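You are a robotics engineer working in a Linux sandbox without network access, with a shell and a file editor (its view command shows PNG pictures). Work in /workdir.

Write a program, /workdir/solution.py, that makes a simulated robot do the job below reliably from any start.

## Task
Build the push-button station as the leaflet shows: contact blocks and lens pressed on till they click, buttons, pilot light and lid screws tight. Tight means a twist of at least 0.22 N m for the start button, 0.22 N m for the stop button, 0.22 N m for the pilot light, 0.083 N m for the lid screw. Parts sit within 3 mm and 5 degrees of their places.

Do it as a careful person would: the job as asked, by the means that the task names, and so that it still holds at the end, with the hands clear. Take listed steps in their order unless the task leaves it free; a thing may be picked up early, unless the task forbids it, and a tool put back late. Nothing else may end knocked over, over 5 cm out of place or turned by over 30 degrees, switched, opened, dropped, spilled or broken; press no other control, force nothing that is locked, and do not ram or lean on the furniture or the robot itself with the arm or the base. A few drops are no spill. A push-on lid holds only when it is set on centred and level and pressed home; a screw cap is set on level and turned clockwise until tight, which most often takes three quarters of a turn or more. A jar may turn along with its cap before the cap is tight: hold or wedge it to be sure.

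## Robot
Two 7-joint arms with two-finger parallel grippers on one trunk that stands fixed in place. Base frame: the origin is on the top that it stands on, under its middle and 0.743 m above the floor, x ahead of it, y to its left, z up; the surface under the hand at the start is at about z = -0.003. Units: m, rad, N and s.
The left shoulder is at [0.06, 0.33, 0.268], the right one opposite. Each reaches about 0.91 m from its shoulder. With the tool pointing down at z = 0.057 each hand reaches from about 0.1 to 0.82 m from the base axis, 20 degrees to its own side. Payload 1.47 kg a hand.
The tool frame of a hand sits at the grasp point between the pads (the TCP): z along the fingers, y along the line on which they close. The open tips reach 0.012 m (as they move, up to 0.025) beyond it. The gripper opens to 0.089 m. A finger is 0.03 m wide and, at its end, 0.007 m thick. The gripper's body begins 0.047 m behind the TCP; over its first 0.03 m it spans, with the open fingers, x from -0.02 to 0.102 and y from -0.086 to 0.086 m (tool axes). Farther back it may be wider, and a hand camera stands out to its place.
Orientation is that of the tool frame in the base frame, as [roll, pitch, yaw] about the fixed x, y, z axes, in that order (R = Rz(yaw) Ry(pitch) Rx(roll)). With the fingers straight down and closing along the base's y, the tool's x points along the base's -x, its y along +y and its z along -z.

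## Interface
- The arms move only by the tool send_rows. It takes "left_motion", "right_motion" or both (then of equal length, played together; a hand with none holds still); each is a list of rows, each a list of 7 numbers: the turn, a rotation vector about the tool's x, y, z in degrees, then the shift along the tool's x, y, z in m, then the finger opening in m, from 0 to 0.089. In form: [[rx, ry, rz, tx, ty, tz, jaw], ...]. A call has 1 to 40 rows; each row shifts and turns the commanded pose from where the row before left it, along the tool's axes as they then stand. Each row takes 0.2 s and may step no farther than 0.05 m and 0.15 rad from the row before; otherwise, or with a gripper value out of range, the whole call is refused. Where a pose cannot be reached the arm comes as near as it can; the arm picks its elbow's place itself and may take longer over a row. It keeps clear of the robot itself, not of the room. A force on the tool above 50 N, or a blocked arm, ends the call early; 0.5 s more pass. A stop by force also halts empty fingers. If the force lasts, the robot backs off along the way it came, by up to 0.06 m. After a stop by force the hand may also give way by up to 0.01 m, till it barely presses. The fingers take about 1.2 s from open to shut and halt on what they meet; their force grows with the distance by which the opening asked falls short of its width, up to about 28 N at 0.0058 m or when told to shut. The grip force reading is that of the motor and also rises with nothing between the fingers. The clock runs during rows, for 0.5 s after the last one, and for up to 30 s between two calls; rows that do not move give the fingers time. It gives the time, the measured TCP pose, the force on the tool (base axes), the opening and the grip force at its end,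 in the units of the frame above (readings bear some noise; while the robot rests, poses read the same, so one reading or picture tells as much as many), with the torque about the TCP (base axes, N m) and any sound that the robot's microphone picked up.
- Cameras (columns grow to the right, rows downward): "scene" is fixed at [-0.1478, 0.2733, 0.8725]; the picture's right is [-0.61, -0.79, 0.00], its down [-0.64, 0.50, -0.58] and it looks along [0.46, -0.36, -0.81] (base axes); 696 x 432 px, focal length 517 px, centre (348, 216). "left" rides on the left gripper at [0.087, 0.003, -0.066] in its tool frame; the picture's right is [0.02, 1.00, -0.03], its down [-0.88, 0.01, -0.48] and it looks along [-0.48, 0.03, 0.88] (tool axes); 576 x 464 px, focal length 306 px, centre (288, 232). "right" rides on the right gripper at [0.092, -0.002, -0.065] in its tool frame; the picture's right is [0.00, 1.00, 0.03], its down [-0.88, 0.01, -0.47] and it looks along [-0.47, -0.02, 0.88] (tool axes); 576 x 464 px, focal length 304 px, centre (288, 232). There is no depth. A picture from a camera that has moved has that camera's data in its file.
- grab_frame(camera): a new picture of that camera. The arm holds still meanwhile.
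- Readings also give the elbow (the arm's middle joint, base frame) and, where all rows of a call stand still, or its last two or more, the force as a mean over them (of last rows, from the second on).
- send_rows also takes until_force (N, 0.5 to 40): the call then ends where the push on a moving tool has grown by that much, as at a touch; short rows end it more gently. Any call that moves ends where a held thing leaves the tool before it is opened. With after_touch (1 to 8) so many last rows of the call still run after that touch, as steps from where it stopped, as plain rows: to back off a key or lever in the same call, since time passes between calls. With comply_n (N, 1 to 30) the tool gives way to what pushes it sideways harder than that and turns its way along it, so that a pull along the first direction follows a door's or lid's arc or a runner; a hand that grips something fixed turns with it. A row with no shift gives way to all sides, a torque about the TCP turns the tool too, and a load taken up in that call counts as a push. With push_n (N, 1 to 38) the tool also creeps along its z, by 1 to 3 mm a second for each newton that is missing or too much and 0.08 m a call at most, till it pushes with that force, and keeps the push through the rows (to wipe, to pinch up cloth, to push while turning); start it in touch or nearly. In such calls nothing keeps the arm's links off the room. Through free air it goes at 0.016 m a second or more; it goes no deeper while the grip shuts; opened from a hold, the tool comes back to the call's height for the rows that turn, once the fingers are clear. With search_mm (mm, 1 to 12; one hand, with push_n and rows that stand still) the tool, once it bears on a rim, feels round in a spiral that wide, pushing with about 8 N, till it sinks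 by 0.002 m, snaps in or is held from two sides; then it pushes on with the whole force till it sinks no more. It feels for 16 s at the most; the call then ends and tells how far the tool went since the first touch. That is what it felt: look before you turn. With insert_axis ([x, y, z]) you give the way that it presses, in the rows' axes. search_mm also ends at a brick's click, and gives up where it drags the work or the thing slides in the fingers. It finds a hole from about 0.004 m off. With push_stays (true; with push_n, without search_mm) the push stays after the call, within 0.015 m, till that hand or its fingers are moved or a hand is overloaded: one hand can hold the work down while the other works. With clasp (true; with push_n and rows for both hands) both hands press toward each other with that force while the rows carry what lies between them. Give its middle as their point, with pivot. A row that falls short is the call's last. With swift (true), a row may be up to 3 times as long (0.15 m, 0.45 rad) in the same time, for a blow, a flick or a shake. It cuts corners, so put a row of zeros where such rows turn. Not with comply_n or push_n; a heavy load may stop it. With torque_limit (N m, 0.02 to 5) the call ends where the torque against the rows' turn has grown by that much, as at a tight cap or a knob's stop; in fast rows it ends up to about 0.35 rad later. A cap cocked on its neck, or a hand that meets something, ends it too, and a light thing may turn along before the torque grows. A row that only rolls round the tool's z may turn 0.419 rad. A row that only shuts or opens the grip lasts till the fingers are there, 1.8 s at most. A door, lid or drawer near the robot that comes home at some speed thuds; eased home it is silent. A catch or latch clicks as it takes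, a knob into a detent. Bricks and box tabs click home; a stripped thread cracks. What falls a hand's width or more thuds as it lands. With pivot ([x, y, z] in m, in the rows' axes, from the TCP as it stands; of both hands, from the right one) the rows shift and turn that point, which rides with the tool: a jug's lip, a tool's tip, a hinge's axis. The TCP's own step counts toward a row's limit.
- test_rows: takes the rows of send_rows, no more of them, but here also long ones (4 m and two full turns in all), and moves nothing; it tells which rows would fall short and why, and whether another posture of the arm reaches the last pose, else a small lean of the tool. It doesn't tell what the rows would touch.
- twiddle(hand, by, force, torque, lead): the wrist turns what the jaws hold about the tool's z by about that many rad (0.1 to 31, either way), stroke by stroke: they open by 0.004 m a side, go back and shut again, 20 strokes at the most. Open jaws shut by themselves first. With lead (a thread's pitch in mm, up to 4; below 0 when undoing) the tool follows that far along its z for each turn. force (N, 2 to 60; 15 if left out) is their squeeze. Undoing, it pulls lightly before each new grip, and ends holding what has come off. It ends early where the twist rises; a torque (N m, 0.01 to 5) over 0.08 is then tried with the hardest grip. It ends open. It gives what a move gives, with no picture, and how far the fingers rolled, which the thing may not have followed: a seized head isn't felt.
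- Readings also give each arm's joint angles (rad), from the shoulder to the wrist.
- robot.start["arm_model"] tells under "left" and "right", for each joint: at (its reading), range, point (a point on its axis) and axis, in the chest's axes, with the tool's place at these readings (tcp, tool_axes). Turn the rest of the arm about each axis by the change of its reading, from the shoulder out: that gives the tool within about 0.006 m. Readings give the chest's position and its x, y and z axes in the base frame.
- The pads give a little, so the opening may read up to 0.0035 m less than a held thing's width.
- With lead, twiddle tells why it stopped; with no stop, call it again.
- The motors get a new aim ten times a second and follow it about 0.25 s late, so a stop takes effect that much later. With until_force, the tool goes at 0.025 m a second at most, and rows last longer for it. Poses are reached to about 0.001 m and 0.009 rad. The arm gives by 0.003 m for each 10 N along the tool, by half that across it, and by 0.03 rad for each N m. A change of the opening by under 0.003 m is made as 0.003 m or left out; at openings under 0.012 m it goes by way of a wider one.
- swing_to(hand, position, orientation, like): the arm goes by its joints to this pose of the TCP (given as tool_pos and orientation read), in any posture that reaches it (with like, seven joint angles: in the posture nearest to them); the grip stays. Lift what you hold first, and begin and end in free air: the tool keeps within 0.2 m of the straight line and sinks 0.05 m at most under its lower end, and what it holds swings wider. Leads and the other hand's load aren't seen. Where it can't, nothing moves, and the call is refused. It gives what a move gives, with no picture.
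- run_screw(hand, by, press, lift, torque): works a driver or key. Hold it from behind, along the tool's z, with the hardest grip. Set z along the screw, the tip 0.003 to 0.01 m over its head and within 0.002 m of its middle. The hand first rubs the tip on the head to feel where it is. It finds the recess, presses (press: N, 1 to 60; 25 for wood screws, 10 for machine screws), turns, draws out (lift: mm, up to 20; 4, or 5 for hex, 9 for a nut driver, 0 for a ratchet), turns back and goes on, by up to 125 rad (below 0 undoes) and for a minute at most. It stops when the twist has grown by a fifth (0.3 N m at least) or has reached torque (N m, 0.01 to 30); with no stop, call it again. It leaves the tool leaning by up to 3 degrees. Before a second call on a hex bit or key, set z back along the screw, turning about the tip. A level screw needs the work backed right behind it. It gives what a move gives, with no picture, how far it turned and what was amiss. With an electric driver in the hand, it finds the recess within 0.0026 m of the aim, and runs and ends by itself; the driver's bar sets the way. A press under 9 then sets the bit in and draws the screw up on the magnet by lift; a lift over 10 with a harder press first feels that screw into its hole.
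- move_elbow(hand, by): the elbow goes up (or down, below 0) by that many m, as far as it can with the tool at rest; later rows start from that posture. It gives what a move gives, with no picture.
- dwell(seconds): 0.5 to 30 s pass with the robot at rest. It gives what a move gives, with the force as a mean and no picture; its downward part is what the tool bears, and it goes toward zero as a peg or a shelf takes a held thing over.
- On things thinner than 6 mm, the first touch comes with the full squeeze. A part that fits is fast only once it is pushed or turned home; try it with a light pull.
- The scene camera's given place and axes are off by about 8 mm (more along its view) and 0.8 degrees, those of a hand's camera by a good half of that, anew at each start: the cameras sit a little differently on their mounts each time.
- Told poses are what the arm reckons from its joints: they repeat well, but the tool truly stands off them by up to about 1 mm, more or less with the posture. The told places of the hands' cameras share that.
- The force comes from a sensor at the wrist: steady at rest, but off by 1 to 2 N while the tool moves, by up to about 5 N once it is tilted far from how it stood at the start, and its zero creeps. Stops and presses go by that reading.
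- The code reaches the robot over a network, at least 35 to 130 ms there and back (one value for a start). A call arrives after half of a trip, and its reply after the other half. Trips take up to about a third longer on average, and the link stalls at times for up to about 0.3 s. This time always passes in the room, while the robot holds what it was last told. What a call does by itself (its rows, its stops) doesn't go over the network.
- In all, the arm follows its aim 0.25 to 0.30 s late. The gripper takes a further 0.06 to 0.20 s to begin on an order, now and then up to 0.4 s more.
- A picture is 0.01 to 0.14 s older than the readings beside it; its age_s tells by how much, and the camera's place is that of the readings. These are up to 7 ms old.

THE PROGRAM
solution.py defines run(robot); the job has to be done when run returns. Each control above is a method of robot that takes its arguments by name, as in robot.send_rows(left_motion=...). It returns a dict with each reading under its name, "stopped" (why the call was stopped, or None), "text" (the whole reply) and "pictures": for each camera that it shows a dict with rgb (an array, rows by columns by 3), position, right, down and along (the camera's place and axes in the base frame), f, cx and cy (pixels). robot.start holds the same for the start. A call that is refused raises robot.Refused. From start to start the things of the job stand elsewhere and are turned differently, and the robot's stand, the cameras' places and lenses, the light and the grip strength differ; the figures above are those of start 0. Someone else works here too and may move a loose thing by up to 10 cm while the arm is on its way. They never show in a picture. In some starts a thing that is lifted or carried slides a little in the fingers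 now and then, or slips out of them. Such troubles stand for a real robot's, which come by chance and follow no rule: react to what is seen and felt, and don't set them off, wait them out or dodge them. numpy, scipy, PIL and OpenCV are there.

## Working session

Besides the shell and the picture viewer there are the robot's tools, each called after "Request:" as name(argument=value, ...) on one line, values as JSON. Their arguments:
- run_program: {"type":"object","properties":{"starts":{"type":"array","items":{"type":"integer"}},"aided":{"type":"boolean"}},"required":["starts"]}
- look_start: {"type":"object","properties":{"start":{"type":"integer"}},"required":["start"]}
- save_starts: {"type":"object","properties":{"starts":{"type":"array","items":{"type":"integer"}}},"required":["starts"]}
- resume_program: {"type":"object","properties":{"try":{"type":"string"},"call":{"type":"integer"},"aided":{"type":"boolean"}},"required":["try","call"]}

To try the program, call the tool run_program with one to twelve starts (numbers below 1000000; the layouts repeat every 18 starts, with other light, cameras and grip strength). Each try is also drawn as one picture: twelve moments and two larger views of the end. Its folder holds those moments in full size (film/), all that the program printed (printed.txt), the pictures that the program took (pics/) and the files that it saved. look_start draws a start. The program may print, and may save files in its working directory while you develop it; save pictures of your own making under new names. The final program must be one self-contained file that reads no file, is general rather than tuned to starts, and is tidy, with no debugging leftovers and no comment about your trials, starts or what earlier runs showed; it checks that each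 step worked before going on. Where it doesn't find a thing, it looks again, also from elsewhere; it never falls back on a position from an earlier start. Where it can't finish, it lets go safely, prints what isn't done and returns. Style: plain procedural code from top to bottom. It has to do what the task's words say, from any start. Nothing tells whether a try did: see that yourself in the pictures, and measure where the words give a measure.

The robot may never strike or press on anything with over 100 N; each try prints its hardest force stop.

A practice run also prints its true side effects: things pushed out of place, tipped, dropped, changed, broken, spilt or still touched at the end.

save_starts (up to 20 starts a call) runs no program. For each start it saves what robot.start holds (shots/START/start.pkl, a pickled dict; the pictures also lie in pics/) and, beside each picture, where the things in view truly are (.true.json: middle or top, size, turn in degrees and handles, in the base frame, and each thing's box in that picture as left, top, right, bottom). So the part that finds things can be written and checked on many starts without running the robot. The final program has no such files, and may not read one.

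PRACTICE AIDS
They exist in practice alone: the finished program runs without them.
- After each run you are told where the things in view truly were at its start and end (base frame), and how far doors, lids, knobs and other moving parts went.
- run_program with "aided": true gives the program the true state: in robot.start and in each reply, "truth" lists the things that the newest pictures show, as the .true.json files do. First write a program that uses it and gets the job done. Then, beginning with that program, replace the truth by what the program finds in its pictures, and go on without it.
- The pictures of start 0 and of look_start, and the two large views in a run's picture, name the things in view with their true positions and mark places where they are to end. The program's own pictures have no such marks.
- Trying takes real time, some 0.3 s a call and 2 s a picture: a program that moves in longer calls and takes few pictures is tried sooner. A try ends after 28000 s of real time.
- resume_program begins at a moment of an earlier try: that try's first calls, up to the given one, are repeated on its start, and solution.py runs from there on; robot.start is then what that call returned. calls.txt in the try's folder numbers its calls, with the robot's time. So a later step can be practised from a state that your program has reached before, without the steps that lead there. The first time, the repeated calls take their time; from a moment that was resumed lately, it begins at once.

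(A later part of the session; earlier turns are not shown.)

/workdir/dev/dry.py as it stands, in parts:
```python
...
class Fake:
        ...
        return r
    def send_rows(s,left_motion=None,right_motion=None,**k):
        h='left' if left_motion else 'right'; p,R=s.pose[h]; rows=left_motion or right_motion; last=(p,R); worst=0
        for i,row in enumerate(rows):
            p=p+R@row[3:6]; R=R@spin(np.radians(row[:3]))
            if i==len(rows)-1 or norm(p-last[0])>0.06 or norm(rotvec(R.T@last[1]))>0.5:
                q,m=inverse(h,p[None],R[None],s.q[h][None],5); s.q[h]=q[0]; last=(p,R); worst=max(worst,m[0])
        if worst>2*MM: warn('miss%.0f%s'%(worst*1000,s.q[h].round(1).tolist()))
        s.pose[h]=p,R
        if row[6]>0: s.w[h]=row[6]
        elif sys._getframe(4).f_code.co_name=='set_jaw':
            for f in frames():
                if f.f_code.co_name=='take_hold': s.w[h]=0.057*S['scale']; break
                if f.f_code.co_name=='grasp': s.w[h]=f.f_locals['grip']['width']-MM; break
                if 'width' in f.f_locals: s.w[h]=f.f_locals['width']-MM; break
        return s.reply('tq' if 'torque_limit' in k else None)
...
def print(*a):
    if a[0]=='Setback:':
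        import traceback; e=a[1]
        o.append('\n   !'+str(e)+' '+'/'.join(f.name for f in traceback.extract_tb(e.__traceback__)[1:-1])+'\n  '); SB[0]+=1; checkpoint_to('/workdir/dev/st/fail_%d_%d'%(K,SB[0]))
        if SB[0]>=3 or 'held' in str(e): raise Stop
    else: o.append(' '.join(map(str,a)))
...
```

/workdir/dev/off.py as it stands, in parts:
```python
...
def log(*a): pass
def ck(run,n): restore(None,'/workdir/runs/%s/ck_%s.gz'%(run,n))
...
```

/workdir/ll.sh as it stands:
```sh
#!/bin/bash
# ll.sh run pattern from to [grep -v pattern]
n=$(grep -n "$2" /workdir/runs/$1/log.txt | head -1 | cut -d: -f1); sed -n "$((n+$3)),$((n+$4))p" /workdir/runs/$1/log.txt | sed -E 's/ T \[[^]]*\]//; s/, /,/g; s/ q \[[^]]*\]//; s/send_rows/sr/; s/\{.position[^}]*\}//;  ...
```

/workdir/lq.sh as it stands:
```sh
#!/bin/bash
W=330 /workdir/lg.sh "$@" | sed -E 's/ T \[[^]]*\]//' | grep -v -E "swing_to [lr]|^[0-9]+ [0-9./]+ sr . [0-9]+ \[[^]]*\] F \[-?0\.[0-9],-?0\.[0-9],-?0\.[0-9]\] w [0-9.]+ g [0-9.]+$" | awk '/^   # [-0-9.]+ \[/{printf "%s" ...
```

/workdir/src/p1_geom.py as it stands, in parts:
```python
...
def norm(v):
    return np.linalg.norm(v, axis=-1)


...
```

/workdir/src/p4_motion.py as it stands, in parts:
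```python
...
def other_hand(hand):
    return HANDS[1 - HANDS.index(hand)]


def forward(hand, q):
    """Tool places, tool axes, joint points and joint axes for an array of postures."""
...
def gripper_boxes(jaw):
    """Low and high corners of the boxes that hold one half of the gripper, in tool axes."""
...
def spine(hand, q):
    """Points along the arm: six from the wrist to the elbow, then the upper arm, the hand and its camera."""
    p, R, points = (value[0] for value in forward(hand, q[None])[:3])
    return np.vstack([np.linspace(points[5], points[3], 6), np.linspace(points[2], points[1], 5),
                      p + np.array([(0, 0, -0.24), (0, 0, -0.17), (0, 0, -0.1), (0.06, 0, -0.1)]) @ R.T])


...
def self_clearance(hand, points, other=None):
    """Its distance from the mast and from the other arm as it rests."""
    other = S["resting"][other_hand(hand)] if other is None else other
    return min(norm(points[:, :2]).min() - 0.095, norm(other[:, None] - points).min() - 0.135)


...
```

View /workdir/runs/053_start59/film.png

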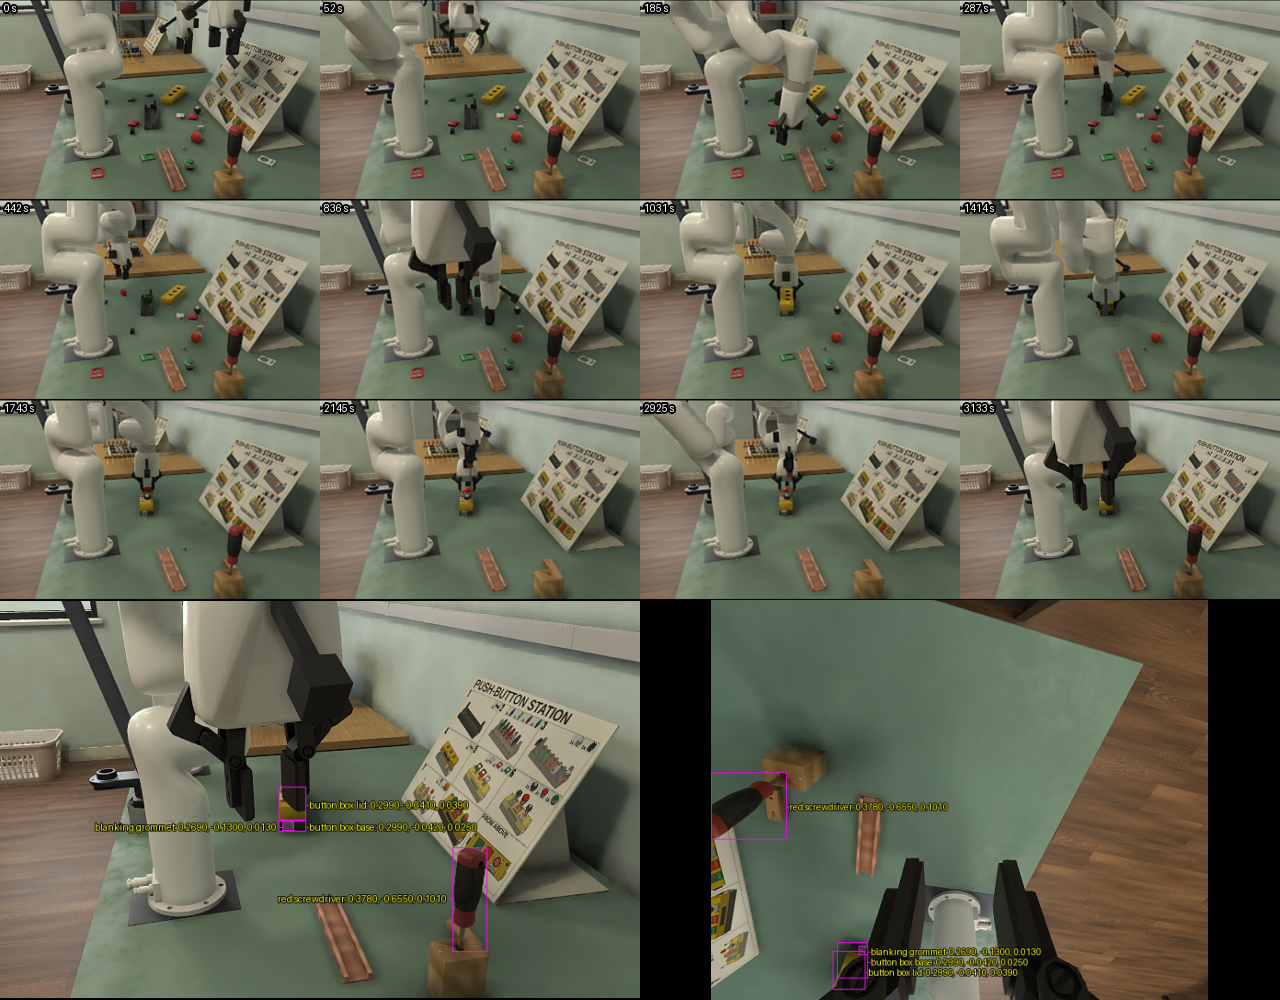

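```bash
cd /workdir && grep -c "blocked" runs/05[23]*/log.txt | grep -v ":0"; grep -h "Setback" runs/053*/printed.txt | sed 's/^.*Setback/Setback/' | sort | uniq -c | sort -rn; W=170 ./ll.sh 053_start76 "did not get through" -14 8
```

```text
runs/052_start55/log.txt:2
runs/052_start65/log.txt:1
runs/053_start59/log.txt:2
      7 Setback: the right arm did not get through
      6 Setback: the left arm did not get through
      5 Setback: the screw lies otherwise than it seemed to
      3 Setback: the screw was not found
      2 Setback: the lid slipped out of the fingers
      2 Setback: the fingers did not get to the screw
      1 Setback: the white plate slipped out of the fingers
      1 Setback: the white plate cannot be gripped as it lies
      1 Setback: the white grommet lies otherwise than it seemed to
      1 Setback: the white grommet is not as it was
      1 Setback: the white block slipped out of the fingers
      1 Setback: the white block lies otherwise than it seemed to
      1 Setback: the screw is not between the fingers
      1 Setback: the screw does not sit in its place
      1 Setback: the screw cannot be gripped as it lies
      1 Setback: the red block lies otherwise than it seemed to
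      1 Setback: the green plate slipped out of the fingers
      1 Setback: the green plate may have tipped as it was set down
      1 Setback: the green plate lay askew
      1 Setback: the green block lies otherwise than it seemed to
      1 Setback: the green block is not between the fingers
      1 Setback: no grip of the blue block suits its seat
== install red plate cpu 199
   # plancpu 2.6
   # take red plate 8.08 left [197.7,-296.8,-5.5] grip [4.3,-6.7,26.7] w 44.9 lean 12 12 to [413.8,-90.6,-7.2]
552 sr r 2 [245.8,26.7,182.6] F [0.4,0.0,-0.6] w 0.0517 g 0.1
553 swing_to r 0  [486.2,-393.5,263.6] F [0.5,0.2,-0.5] w 0.0517 g 0.0
554 swing_to r 0  [137.5,-762.7,348.1] F [0.5,0.1,-0.5] w 0.0517 g 0.0
555 sr l 2 [137.6,764.2,382.4] F [0.8,-0.6,-0.3] w 0.0608 g 0.0
556 swing_to l 0  [567.7,365.4,392.1] F [0.9,-0.7,-0.7] w 0.0608 g 0.0
557 swing_to l 0  [246.1,-205.1,383.7] F [1.0,-0.3,-0.5] w 0.0608 g 0.1
558 sr l 10 [221.0,-254.4,220.2] F [0.7,-0.2,-0.1] w 0.0608 g 0.1 left hand out of reach,approached as far as the arm can: row 6 (row 6: the arm would meet the other arm;
559 sr l 5 [221.0,-255.6,219.0] F [0.6,-0.2,-0.5] w 0.0608 g 0.0 left hand out of reach,approached as far as the arm can: row 1 (row 1: the arm would meet the other arm; 
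560 sr l 5 [221.1,-255.5,216.9] F [1.0,-0.3,-0.5] w 0.0608 g 0.1 left hand out of reach,approached as far as the arm can: row 1 (row 1: the arm would meet the other arm; 
561 sr l 4 [221.1,-255.5,217.1] F [0.8,-0.3,-0.1] w 0.0608 g 0.1 left hand out of reach,approached as far as the arm can: row 1 (row 1: the arm would meet the other arm; 
562 sr l 4 [221.1,-255.5,217.0] F [0.9,-0.3,-0.3] w 0.0608 g 0.0 left hand out of reach,approached as far as the arm can: row 1 (row 1: the arm would meet the other arm; 
!! Setback: the left arm did not get through
CHECKPOINT 562
== install red plate cpu 202
563 sr l 6 [221.0,-255.6,218.0] F [0.9,-0.3,-0.4] w 0.0608 g 0.0 left hand out of reach,approached as far as the arm can: row 1 (row 1: the arm would meet the other arm; 
   # plancpu 4.5
   # take red plate 8.93 left [197.7,-296.8,-5.1] grip [12.7,-6.7,28.8] w 44.9 lean 31 31 to [408.0,-87.3,-6.9]
564 swing_to l 0  [209.6,-294.7,86.6] F [0.9,0.1,-0.7] w 0.0608 g 0.1
565 sr l 1 [210.1,-295.1,86.9] F [1.0,-0.1,-0.8] w 0.0569 g 0.0
566 snap left 1262
```

```bash
cd /workdir && for r in 76 73 86; do grep -n -B4 "did not get through" runs/053_start$r/log.txt | sed -E 's/ T \[[^]]*\]//; s/ F \[[^]]*\]//; s/, /,/g; s/send_rows/sr/; s/\{.position[^}]*\}//; s/ [0-9.]+\/[0-9]+ / /; s/\{\} //; s/ w [0-9.]+ g [0-9.]+//; s/hand out of reach,approached as far as the arm can://' | cut -c1-200 | awk 'NR%6==1||NR%6==4||NR%6==5'; echo; done
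```

```text
770-559 sr l 5 [221.0,-255.6,219.0] q [1.2,0.51,0.04,1.38,0.19,1.3,1.34] left  row 1 (row 1: the arm would meet the other arm; short by 0.027 m and 0.0 rad)
773-562 sr l 4 [221.1,-255.5,217.0] q [1.2,0.52,0.04,1.38,0.19,1.29,1.34] left  row 1 (row 1: the arm would meet the other arm; short by 0.035 m and 0.0 rad)
774:!! Setback: the left arm did not get through
947-- swing_to REFUSED it found no way there; nothing moved [221.8,-107.6,142.8] [-0.08,-1.41,0.91,3.04,1.33,1.39,1.72]
950-681 swing_to r 0  [519.1,-526.5,374.0] q [-0.39,-0.13,-0.02,1.84,-0.0,1.17,0.0]
951:!! Setback: the right arm did not get through
972-- swing_to REFUSED it found no way there; nothing moved [221.8,-107.6,101.5] [-0.06,-1.34,1.11,3.09,1.54,1.31,1.66]
975-697 sr r 3 [224.4,-109.4,104.0] q [1.26,-0.89,-0.89,3.16,-0.8,0.45,2.96] right  row 3 (row 3: the arm would meet the robot's body; short by 0.005 m and 0.0 rad)
976:!! Setback: the right arm did not get through
1110-- swing_to REFUSED it found no way there; nothing moved [221.8,-107.4,101.6] [-0.05,-1.34,1.11,3.09,1.54,1.3,1.66]
1113-817 sr r 6 [224.8,-106.8,104.5] q [1.27,-0.88,-0.89,3.16,-0.83,0.44,2.99] right  row 6 (row 6: the arm would meet the robot's body; short by 0.004 m and 0.017 rad)
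1114:!! Setback: the right arm did not get through
1422-1086 sr l 2 [269.5,-250.0,149.0] q [1.16,0.56,0.08,1.5,-0.06,1.08,-1.79] left  row 1 (row 1: the arm would meet the other arm; short by 0.017 m and 0.0 rad)
1425-1089 sr l 1 [269.5,-250.0,149.0] q [1.16,0.56,0.08,1.5,-0.06,1.08,-1.79] left  row 1 (row 1: the arm would meet the other arm; short by 0.035 m and 0.0 rad)
1426:!! Setback: the left arm did not get through
1452-1108 sr l 2 [269.9,-251.1,145.0] q [1.13,0.58,0.12,1.49,-0.08,1.08,-1.75] left  row 1 (row 1: the arm would meet the other arm; short by 0.019 m and 0.0 rad)
1455-1111 sr l 2 [269.9,-251.1,145.1] q [1.13,0.58,0.12,1.49,-0.08,1.08,-1.75] left  row 1 (row 1: the arm would meet the other arm; short by 0.019 m and 0.0 rad)
1456:!! Setback: the left arm did not get through
1474-1123 sr l 5 [261.0,-253.2,140.1] q [1.13,0.58,0.15,1.5,-0.1,1.07,-1.72] left  row 1 (row 1: the arm would meet the other arm; short by 0.035 m and 0.0 rad)
1477-- swing_to REFUSED it found no way there; nothing moved [302.6,-707.7,321.4] [-0.99,-0.1,-0.01,1.89,0.0,1.36,-0.63]
1478:!! Setback: the right arm did not get through
1550-1172 sr l 3 [274.2,-244.0,174.4] q [1.16,0.55,0.06,1.44,-0.0,1.17,-1.83] left  row 1 (row 1: the arm would meet the other arm; short by 0.028 m and 0.017 rad)
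1553-1175 sr l 3 [274.2,-244.0,173.8] q [1.16,0.55,0.06,1.44,-0.0,1.17,-1.83] left  row 1 (row 1: the arm would meet the other arm; short by 0.031 m and 0.017 rad)
1554:!! Setback: the left arm did not get through
1561-1178 sr l 4 [274.2,-243.9,174.6] q [1.16,0.55,0.06,1.44,-0.0,1.18,-1.83] left  row 1 (row 1: the arm would meet the other arm; short by 0.035 m and 0.0 rad)
1564-1181 sr l 4 [274.2,-243.9,174.6] q [1.16,0.55,0.06,1.44,-0.0,1.18,-1.83] left  row 1 (row 1: the arm would meet the other arm; short by 0.035 m and 0.0 rad)
1565:!! Setback: the right arm did not get through
1583-1194 sr l 2 [268.5,-251.9,142.9] q [1.17,0.58,0.07,1.48,-0.04,1.08,-1.77] left  row 1 (row 1: the arm would meet the other arm; short by 0.02 m and 0.0 rad)
1586-1197 sr l 2 [268.5,-251.9,143.0] q [1.17,0.58,0.07,1.48,-0.04,1.08,-1.77] left  row 1 (row 1: the arm would meet the other arm; short by 0.02 m and 0.0 rad)
1587:!! Setback: the left arm did not get through

783-563 swing_to r 0  [227.9,173.2,385.6] q [1.24,0.22,0.02,1.31,-0.0,1.61,-1.19]
786-- swing_to REFUSED it found no way there; nothing moved [227.8,192.7,221.1] [1.25,0.27,0.01,1.72,-0.0,1.15,-1.18]
787:!! Setback: the right arm did not get through

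311-226 snap left 585
314-227 swing_to l 0  [438.8,155.4,266.6] q [0.47,-0.13,-0.04,2.05,-0.0,1.3,0.0]
315:!! Setback: the left arm did not get through
547-395 swing_to r 0  [274.8,-740.0,268.2] q [-1.07,-0.13,-0.02,2.09,0.0,1.07,0.0]
550-398 sr r 9 [258.2,-544.0,128.0] q [-0.07,-1.34,-1.04,3.16,-1.6,1.05,-1.94] right  row 8 (row 8: the arm would meet the robot's body; short by 0.006 m and 0.0 rad)
551:!! Setback: the right arm did not get through
```

```bash
cd /workdir && sed -n 1400,1620p runs/053_start76/log.txt | grep -E "take|==|!!|refit|inhand|over " | cut -c1-170; sed -n 1410,1421p runs/053_start76/log.txt | sed -E 's/ T \[[^]]*\]//; s/ F \[[^]]*\]//; s/, /,/g; s/send_rows/sr/; s/\{.position[^}]*\}//; s/ [0-9.]+\/[0-9]+ / /; s/\{\} //; s/ w [0-9.]+ g [0-9.]+//; s/hand out of reach,approached as far as the arm can://' | cut -c1-200
```

```text
== install screw cpu 245
   # take screw 3.85 left [272.6, -253.8, -3.5] grip [-19.6, 0.0, 26.9] w 8.7 lean 0 80 to 315
   # refit screw [-0.7, -0.3, -0.0] -1.0 0.53
!! Setback: the left arm did not get through
== install screw cpu 246
   # inhand screw [-0.3, -0.1, -0.4] [0.0, -0.2, 0.0] 0.45
   # refit screw [0.2, 0.5, 0.0] 1.2 0.49
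   # take screw 4.48 left [272.3, -254.0, -4.3] grip [-19.6, 0.0, 26.9] w 8.7 lean 0 80 to 255
   # refit screw [-0.1, -0.2, -0.0] -0.5 0.51
!! Setback: the left arm did not get through
== install screw cpu 248
   # inhand screw [-0.1, -0.0, -0.1] [0.0, 0.1, 0.0] 0.47
   # refit screw [0.0, -0.4, -0.0] -1.4 0.48
   # take screw 4.56 right [528.2, -251.2, -3.5] grip [-19.6, 0.0, 26.9] w 8.7 lean 0 80 to 270
!! Setback: the right arm did not get through
== install screw cpu 253
   # take screw 6.91 left [528.2, -251.2, -3.8] grip [-25.1, 0.0, 11.5] w 8.7 lean 12 12 to [349.9, -103.0, -5.3]
   # refit screw [-0.1, -0.1, -0.0] -0.2 0.47
   # inhand screw [-0.1, 0.0, -0.1] [0.0, 0.0, 0.0] 0.4
   # refit screw [0.7, -2.6, -0.0] 2.3 0.52
   # take screw 3.55 left [355.1, -112.7, -3.5] grip [-19.6, 0.0, 26.9] w 8.7 lean 0 80 to 300
   # refit screw [0.4, 0.2, -0.0] -2.1 0.41
   # inhand screw [0.1, 0.1, 0.1] [-0.0, -0.1, -0.0] 0.16
   # refit box [-0.3, 0.3, -0.0] -0.1 0.8
   # over screw [-0.5, 0.1, 16.4] 
   # over screw [-0.5, 0.1, 16.4] 
   # over screw [-0.2, -0.4, 8.1] 
   # over screw [1.2, -0.2, -0.1] seen
== install screw cpu 259
   # take screw 5.7 left [271.6, -254.9, -4.7] grip [-19.6, 0.0, 26.9] w 8.7 lean 0 80 to 345
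!! Setback: the left arm did not get through
== install screw cpu 267
   # take screw 6.94 right [271.6, -254.9, -4.7] grip [-19.6, 0.0, 26.9] w 8.7 lean 0 80 to 255
!! Setback: the right arm did not get through
== install screw cpu 277
   # take screw 8.61 left [271.6, -254.9, -5.0] grip [-19.6, 0.0, 26.9] w 8.7 lean 0 80 to 345
   # refit screw [-0.1, 0.2, -0.0] 1.5 0.55
!! Setback: the left arm did not get through
== install screw cpu 283
   # inhand screw [-0.3, 0.0, -0.4] [0.0, -0.3, 0.0] 0.51
   # refit screw [0.6, -0.3, -0.0] -1.8 0.53
   # take screw 3.77 right [366.3, -46.3, -3.5] grip [-19.6, 0.0, 26.9] w 8.7 lean 0 80 to 255
   # refit screw [0.5, 0.2, -0.0] -1.6 0.5
1075 swing_to l 0  [275.3,-248.9,113.1] q [1.17,0.61,0.06,1.52,-0.04,1.01,-1.78]
1076 sr l 1 [257.9,-255.1,84.2] q [1.19,0.65,0.07,1.55,-0.05,0.95,-1.74]
1077 sr l 1 [258.0,-255.1,84.3] q [1.19,0.65,0.07,1.55,-0.05,0.95,-1.74]
1078 snap left 2868
   # refit screw [-0.7,-0.3,-0.0] -1.0 0.53
1079 sr l 1 {'until_force': 7} [257.8,-255.5,64.0] q [1.21,0.68,0.04,1.56,-0.03,0.9,-1.77]
1080 sr l 5 {'until_force': 7.0} [256.5,-256.0,22.0] q [1.21,0.76,0.05,1.57,-0.04,0.82,-1.76]
1081 sr l 7 {'until_force': 4.0} [256.6,-256.3,17.9] q [1.21,0.76,0.05,1.56,-0.05,0.82,-1.76] stopped in row 7 (left hand): TOUCH
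1082 sr l 1 [257.1,-255.5,18.2] q [1.21,0.76,0.05,1.58,-0.05,0.8,-1.76]
1083 sr l 1 [257.1,-255.5,18.1] q [1.21,0.76,0.05,1.58,-0.05,0.8,-1.76]
1084 sr l 3 [256.6,-254.3,67.8] q [1.2,0.67,0.06,1.57,-0.06,0.9,-1.76]
1085 sr l 4 [268.7,-249.9,148.7] q [1.16,0.56,0.08,1.5,-0.05,1.08,-1.78] left  row 3 (row 3: the arm would meet the other arm; short by 0.006 m and 0.0 rad)
```

```bash
cd /workdir && export OMP_NUM_THREADS=1 OPENBLAS_NUM_THREADS=1 && cat > dev/w2.py <<'E'
exec(open('/workdir/dev/off.py').read())
import re
ck('053_start59',1111)
seen=set()
for f in sorted(glob.glob('/workdir/runs/0[45]*/log.txt')):
    last={}
    for l in open(f):
        m=re.match(r'(\d+) \S+ \w+ ([lr]) .* w (\S+) g \S+ q (\[[^]]*\])(.*)',l)
        if not m: continue
        hand={'l':'left','r':'right'}[m[2]]; last[hand]=np.array(eval(m[4]))
        if 'meet the other arm' in m[5] and other_hand(hand) in last:
            key=(f,tuple(np.round(last[hand]*3)))
            if key in seen: continue
            seen.add(key)
            o=other_hand(hand)
            p,R,P,A=[v[0] for v in forward(hand,last[hand][None])]
            _,_,Po,Ao=[v[0] for v in forward(o,last[o][None])]
            def gd(pts):
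                local=(pts-p)@R; local[:,1]=np.abs(local[:,1])
                return min(norm(np.maximum(np.maximum(lo-local,local-hi),0)).min() for lo,hi in gripper_boxes(float(m[3])))
            seg=np.linspace(Po[1],Po[2],9)[:4]
            print(f[14:25],m[1],hand[0],np.round(p*1000),'o q1 %.1f'%last[o][0],np.round(Ao[1],1),'grip',[round(1000*gd(seg+s*Ao[1])) for s in (-.06,0,.06)],'sp',[round(1000*norm((seg+s*Ao[1])[:,None]-spine(hand,last[hand])[:6]).min()) for s in (-.06,0,.06)],'self',round(1000*self_clearance(hand,spine(hand,last[hand]),spine(o,last[o]))))
E
python3 dev/w2.py; grep -n "from_columns\|shoulder(" src/p5_survey.py
```

```text
040_start14 173 l [  94. -155.  343.] o q1 -1.4 [1.  0.2 0. ] grip [129, 92, 74] sp [350, 324, 307] self 24
040_start8/ 262 l [ 189. -231.  377.] o q1 -1.4 [1.  0.2 0. ] grip [158, 105, 63] sp [347, 316, 294] self 14
040_start8/ 340 l [ 191. -226.  380.] o q1 -1.4 [1.  0.2 0. ] grip [161, 110, 69] sp [351, 320, 298] self 18
044_start24 927 r [361. -18. 321.] o q1 1.2 [0.9 0.3 0. ] grip [340, 305, 272] sp [468, 451, 442] self 55
044_start24 1147 r [367. -24. 325.] o q1 1.2 [0.9 0.3 0. ] grip [350, 313, 281] sp [477, 461, 452] self 61
044_start27 401 l [ 248. -276.  130.] o q1 -1.4 [1.  0.2 0. ] grip [185, 130, 74] sp [261, 205, 152] self 61
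044_start27 402 l [ 248. -276.  130.] o q1 -1.4 [1.  0.2 0. ] grip [186, 130, 75] sp [263, 207, 154] self 63
044_start27 403 l [ 243. -277.  160.] o q1 -1.4 [1.  0.2 0. ] grip [174, 116, 60] sp [286, 230, 175] self 56
044_start27 407 l [ 200. -297.   95.] o q1 -1.4 [1.  0.2 0. ] grip [177, 120, 70] sp [250, 195, 144] self 43
045_start21 270 r [254. 227.  92.] o q1 -1.4 [-1.   0.2  0. ] grip [66, 123, 180] sp [141, 200, 259] self 43
045_start21 277 r [254. 228. 123.] o q1 -1.4 [-1.   0.2  0. ] grip [62, 120, 179] sp [141, 200, 259] self 42
045_start23 413 l [ 218. -252.  107.] o q1 -1.4 [1.  0.2 0. ] grip [162, 105, 50] sp [256, 204, 157] self 22
045_start26 534 l [ 248. -318.  125.] o q1 -1.4 [1.  0.2 0. ] grip [181, 125, 65] sp [247, 188, 130] self 55
045_start30 632 l [ 176. -211.  119.] o q1 -1.4 [1.  0.2 0. ] grip [148, 95, 47] sp [254, 211, 177] self 18
045_start30 634 l [ 173. -212.  135.] o q1 -1.4 [1.  0.2 0. ] grip [143, 90, 43] sp [250, 207, 174] self 9
046_start35 459 r [192. 273. 164.] o q1 -1.4 [-1.   0.2  0. ] grip [80, 137, 194] sp [208, 258, 311] self 61
046_start35 470 r [186. 274. 159.] o q1 -1.4 [-1.   0.2  0. ] grip [76, 133, 190] sp [192, 242, 295] self 28
046_start37 436 r [122. 243. 144.] o q1 -1.4 [-1.   0.2  0. ] grip [43, 94, 146] sp [180, 224, 274] self 19
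046_start37 544 r [222. 180. 196.] o q1 -1.4 [-1.   0.2  0. ] grip [61, 113, 165] sp [223, 259, 303] self 26
046_start40 701 l [ 218. -254.  220.] o q1 -1.4 [1.  0.2 0. ] grip [193, 134, 76] sp [299, 247, 200] self 60
046_start48 548 l [ 193. -283.   99.] o q1 -1.4 [1.  0.2 0. ] grip [180, 125, 70] sp [271, 212, 153] self 50
047_start51 710 l [ 278. -286.  147.] o q1 -1.4 [1.  0.2 0. ] grip [180, 121, 63] sp [284, 226, 170] self 36
047_start51 720 l [ 273. -317.  129.] o q1 -1.4 [1.  0.2 0. ] grip [170, 110, 50] sp [269, 210, 151] self 28
047_start58 561 l [ 224. -257.  214.] o q1 -1.4 [1.  0.2 0. ] grip [198, 138, 79] sp [300, 247, 199] self 65
047_start66 585 l [ 192. -273.   93.] o q1 -1.4 [1.  0.2 0. ] grip [183, 128, 70] sp [270, 211, 154] self 53
052_start53 482 r [187. 273. 171.] o q1 -1.4 [-1.   0.2  0. ] grip [74, 133, 192] sp [204, 256, 311] self 56
052_start55 664 r [216. 180. 200.] o q1 -1.4 [-1.   0.2  0. ] grip [59, 109, 161] sp [224, 259, 302] self 21
052_start55 669 r [218. 182. 181.] o q1 -1.4 [-1.   0.2  0. ] grip [62, 111, 162] sp [239, 283, 332] self 22
052_start56 212 l [ 259. -233.  265.] o q1 -1.4 [1.  0.2 0. ] grip [186, 127, 67] sp [318, 271, 229] self 39
052_start61 502 l [ 251. -332.  188.] o q1 -1.4 [1.  0.2 0. ] grip [187, 127, 69] sp [276, 219, 164] self 47
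052_start65 587 l [296. -32. 400.] o q1 1.9 [-1.  -0.3  0. ] grip [311, 354, 402] sp [493, 524, 559] self 9
052_start69 581 l [ 279. -282.  154.] o q1 -1.4 [1.  0.2 0. ] grip [182, 122, 64] sp [287, 230, 173] self 36
052_start69 591 l [ 273. -318.  130.] o q1 -1.4 [1.  0.2 0. ] grip [171, 111, 51] sp [271, 212, 153] self 28
053_start73 564 r [226. 177. 327.] o q1 -1.4 [-1.   0.2  0. ] grip [64, 116, 168] sp [293, 322, 359] self 21
053_start76 558 l [ 219. -254.  219.] o q1 -1.4 [1.  0.2 0. ] grip [193, 134, 77] sp [298, 246, 199] self 60
053_start76 1085 l [ 271. -248.  150.] o q1 -1.4 [1.  0.2 0. ] grip [180, 121, 64] sp [291, 236, 185] self 35
053_start76 1171 l [ 273. -244.  177.] o q1 -1.4 [1.  0.2 0. ] grip [187, 128, 70] sp [302, 247, 196] self 41
053_start76 1193 l [ 271. -253.  146.] o q1 -1.4 [1.  0.2 0. ] grip [179, 120, 61] sp [289, 234, 181] self 33
27:    return np.any([(np.abs(cell_points() - shoulder(hand))[..., :2] < (0.082, 0.067)).all(-1) for hand in HANDS], 0)
220:    return (cv2.erode(filled(S["top"]), disc(8)) > leaflet) & (from_columns(points) > 0.065) & (from_columns(points) < 0.88)
266:        out = (points - shoulder(hand))[..., :2]
322:        corners += [shoulder(hand) * [1, 0.6, 0] + 0.04 * EX, 0.75 * p]
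332:    out = (p - shoulder(hand)) * [1, 1, 0]
334:    place, views = vec(*(shoulder(hand) + unit(out) * min(norm(out), 0.36))[:2], 0.36), []
370:    return min(HANDS, key=lambda hand: norm(point - shoulder(hand)))
406:        near = min((lid, base), key=lambda part: norm(part["t"] - shoulder(hand)) + 0.25 * (part is base))
```

```bash
cd /workdir && n=$(grep -n "^1236 " runs/053_start74/log.txt | cut -d: -f1); sed -n "$((n-8)),$((n+75))p" runs/053_start74/log.txt | sed -E 's/ T \[[^]]*\]//; s/, /,/g; s/ q \[[^]]*\]//; s/send_rows/sr/; s/\{.position[^}]*\}//; s/ [0-9.]+\/[0-9]+ / /; s/\{\} //; s/.until_force.: /uf/; s/stopped in row ([0-9]+) \([a-z ]*\):/@\1/' | cut -c1-140; grep -n "screw" src/p1_geom.py src/p2_parts.py src/p3_vision.py
```

```text
1233 snap right 3242
!! Setback: the screw lies otherwise than it seemed to
CHECKPOINT 1233
== install screw cpu 403
1234 sr r 6 [381.3,-79.4,140.3] F [-0.9,-1.2,0.8] w 0.022 g 0.0
   # plancpu 9.2
   # take screw 4.95 left [382.9,-101.5,3.1] grip [-20.7,0.0,19.5] w 9.6 lean 0 0 to [372.0,-9.0,1.5]
1235 sr r 4 [381.7,-79.7,249.3] F [-0.7,-1.4,0.9] w 0.022 g 0.0
1236 swing_to r 0  [446.8,-479.7,270.6] F [-0.3,-0.7,0.2] w 0.022 g 0.0
1237 swing_to r 0  [135.7,-763.3,347.6] F [-0.2,-0.2,-0.3] w 0.022 g 0.0
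1238 swing_to l 0  [396.5,412.1,341.2] F [0.4,-0.2,-0.3] w 0.0775 g 0.0
1239 swing_to l 0  [379.5,-95.7,89.9] F [0.6,-0.3,0.0] w 0.0775 g 0.1
1240 sr l 1 [379.8,-95.0,90.2] F [1.0,-0.2,-0.2] w 0.0217 g 0.1
1241 snap left 3263
!! Setback: the screw lies otherwise than it seemed to
CHECKPOINT 1241
== install screw cpu 413
1242 sr l 5 [379.1,-94.3,140.1] F [0.2,0.0,-0.6] w 0.0217 g 0.2
   # plancpu 0.8
   # take screw 4.02 left [381.2,-100.5,3.2] grip [-20.8,0.0,30.0] w 9.6 lean 8 72 to 285
1243 sr l 3 [391.9,-113.5,92.7] F [0.5,-0.7,-0.1] w 0.0217 g 0.1
1244 sr l 1 [391.9,-113.5,92.6] F [0.6,-0.6,0.0] w 0.0217 g 0.0
1245 snap left 3267
!! Setback: the screw lies otherwise than it seemed to
CHECKPOINT 1245
== install screw cpu 414
1246 sr l 6 [392.2,-113.3,143.3] F [0.8,-0.2,0.0] w 0.0217 g 0.1
   # plancpu 9.8
   # take screw 5.24 left [381.7,-104.3,3.2] grip [-19.3,0.0,27.4] w 9.6 lean 0 80 to 270
1247 swing_to l 0  [375.7,-90.0,90.5] F [0.7,0.0,-0.1] w 0.0217 g 0.1
1248 sr l 1 [376.0,-90.0,90.7] F [0.6,0.2,-0.2] w 0.0217 g 0.0
1249 snap left 3286
   # refit screw [0.2,0.6,0.0] 2.3 0.42
1250 sr l 1 {uf7} [375.3,-89.6,70.3] F [0.3,-0.3,-0.1] w 0.0217 g 0.0
1251 sr l 5 {uf7.0} [375.6,-90.0,28.4] F [0.4,-0.2,-0.1] w 0.0217 g 0.0
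1252 sr l 7 {uf4.0} [375.8,-90.0,24.5] F [0.8,-0.2,0.0] w 0.0213 g 0.1 @7 TOUCH
1253 sr l 1 [375.3,-90.9,24.7] F [0.4,0.0,0.0] w 0.0217 g 0.0
1254 sr l 1 [375.3,-91.0,24.6] F [0.7,-0.3,0.0] w 0.0091 g 27.9
1255 sr l 3 [374.7,-90.6,74.7] F [0.3,-0.3,-0.2] w 0.0091 g 28.1
1256 sr l 3 [374.1,-91.1,149.5] F [0.7,-0.1,0.0] w 0.0091 g 27.8
1257 swing_to l 0  [298.8,-95.4,107.4] F [1.2,0.1,0.0] w 0.0091 g 27.7
1258 swing_to l 0  [245.5,-96.3,148.9] F [1.0,-0.7,-0.4] w 0.0091 g 27.7
1259 sr l 1 [245.1,-97.1,115.9] F [1.3,-0.8,-0.1] w 0.0091 g 28.0
1260 snap left 3304
   # inhand screw [-5.4,0.1,1.0] [-0.0,0.2,-0.0] 0.47
   # refit box [-0.3,-0.0,0.0] 0.1 0.49
1261 sr l 1 [245.6,-97.1,104.0] F [1.5,-0.3,-0.2] w 0.0091 g 27.9
1262 sr l 1 {uf7.0} [245.4,-96.8,94.0] F [1.3,-0.5,-0.2] w 0.0091 g 27.7
1263 sr l 9 {uf4.0} [245.2,-96.3,86.2] F [1.1,0.1,2.0] w 0.0091 g 28.0
   # over screw [-0.3,-0.4,8.6] 
1264 sr l 1 [245.2,-96.2,85.8] F [1.0,-0.5,0.1] w 0.0152 g 0.0
1265 sr l 3 [244.9,-96.2,145.8] F [0.9,-0.3,-0.5] w 0.0152 g 0.0
1266 snap left 3312
   # sits screw False 1 0.13
1267 swing_to l 0  [211.0,-103.1,148.9] F [1.2,-0.3,-0.3] w 0.0152 g 0.1
1268 sr l 1 [210.9,-103.1,132.6] F [1.0,-0.3,0.1] w 0.0152 g 0.0
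1269 snap left 3317
1270 swing_to l 0  [228.5,-111.2,132.6] F [0.9,0.2,0.0] w 0.0152 g 0.1
1271 snap left 3321
1272 swing_to l 0  [246.3,-85.8,132.2] F [1.0,-0.6,0.0] w 0.0152 g 0.0
1273 snap left 3322
   # sits screw False 3 0.07
1274 swing_to l 0  [239.6,-74.4,186.1] F [1.2,-0.5,0.1] w 0.0152 g 0.1
1275 snap left 3325
1276 swing_to l 0  [221.1,-112.2,185.8] F [1.0,-0.2,-0.1] w 0.0152 g 0.1
1277 snap left 3327
1278 swing_to l 0  [235.7,-111.2,186.7] F [0.7,-0.4,-0.2] w 0.0152 g 0.1
1279 snap left 3329
   # sits screw False 3 0.08
   # refit box [0.0,-0.0,0.1] -0.0 0.63
!! Setback: the screw does not sit in its place
CHECKPOINT 1279
== install screw cpu 427
1280 sr l 5 [236.1,-111.1,236.1] F [0.9,-0.4,-0.2] w 0.0152 g 0.1
1281 swing_to l 0  [400.7,388.2,341.1] F [0.9,-0.5,0.0] w 0.0152 g 0.1
1282 swing_to l 0  [135.8,763.3,347.9] F [0.7,-0.5,-0.3] w 0.0152 g 0.1
1283 swing_to r 0  [421.5,-403.2,287.4] F [-0.4,-0.5,0.0] w 0.022 g 0.0
1284 swing_to r 0  [221.8,-82.2,207.3] F [-0.2,-0.2,-0.2] w 0.022 g 0.0
1285 snap right 3337
1286 swing_to r 0  [220.9,-100.1,208.1] F [0.1,-0.3,-0.2] w 0.022 g 0.1
1287 snap right 3339
1288 swing_to r 0  [230.3,-81.7,207.9] F [-0.7,-0.6,-0.1] w 0.022 g 0.2
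1289 snap right 3342
1290 swing_to r 0  [269.8,-304.5,90.4] F [0.0,-0.3,-0.1] w 0.022 g 0.0
src/p1_geom.py:27:         [("screw", -90, 19, 44), ("screw", 90, 19, 44)],
src/p1_geom.py:32:        "plate": (2.5, 0, 1.5, 0.9, 360), "button": (13.3, 5.3, 8.5, 16, 30), "screw": (14, 10.5, 11.5, 7, 15),
src/p2_parts.py:65:              "screw": join([lathe([(1.5, 0), (2.2, 1), (2.2, 14)], "metal"),
src/p2_parts.py:79:              "screw": (9.3, 1.5, 14, 16.6), "driver": (32.5, 4, 146, 190)}
src/p2_parts.py:87:    return family(kind) in ("button", "lens", "screw", "driver")
src/p2_parts.py:93:    ways = {"block": [flat, np.eye(3), side], "screw": [turn(EY, 80)], "stop button": [turn(EY, 80), np.eye(3), over],
```

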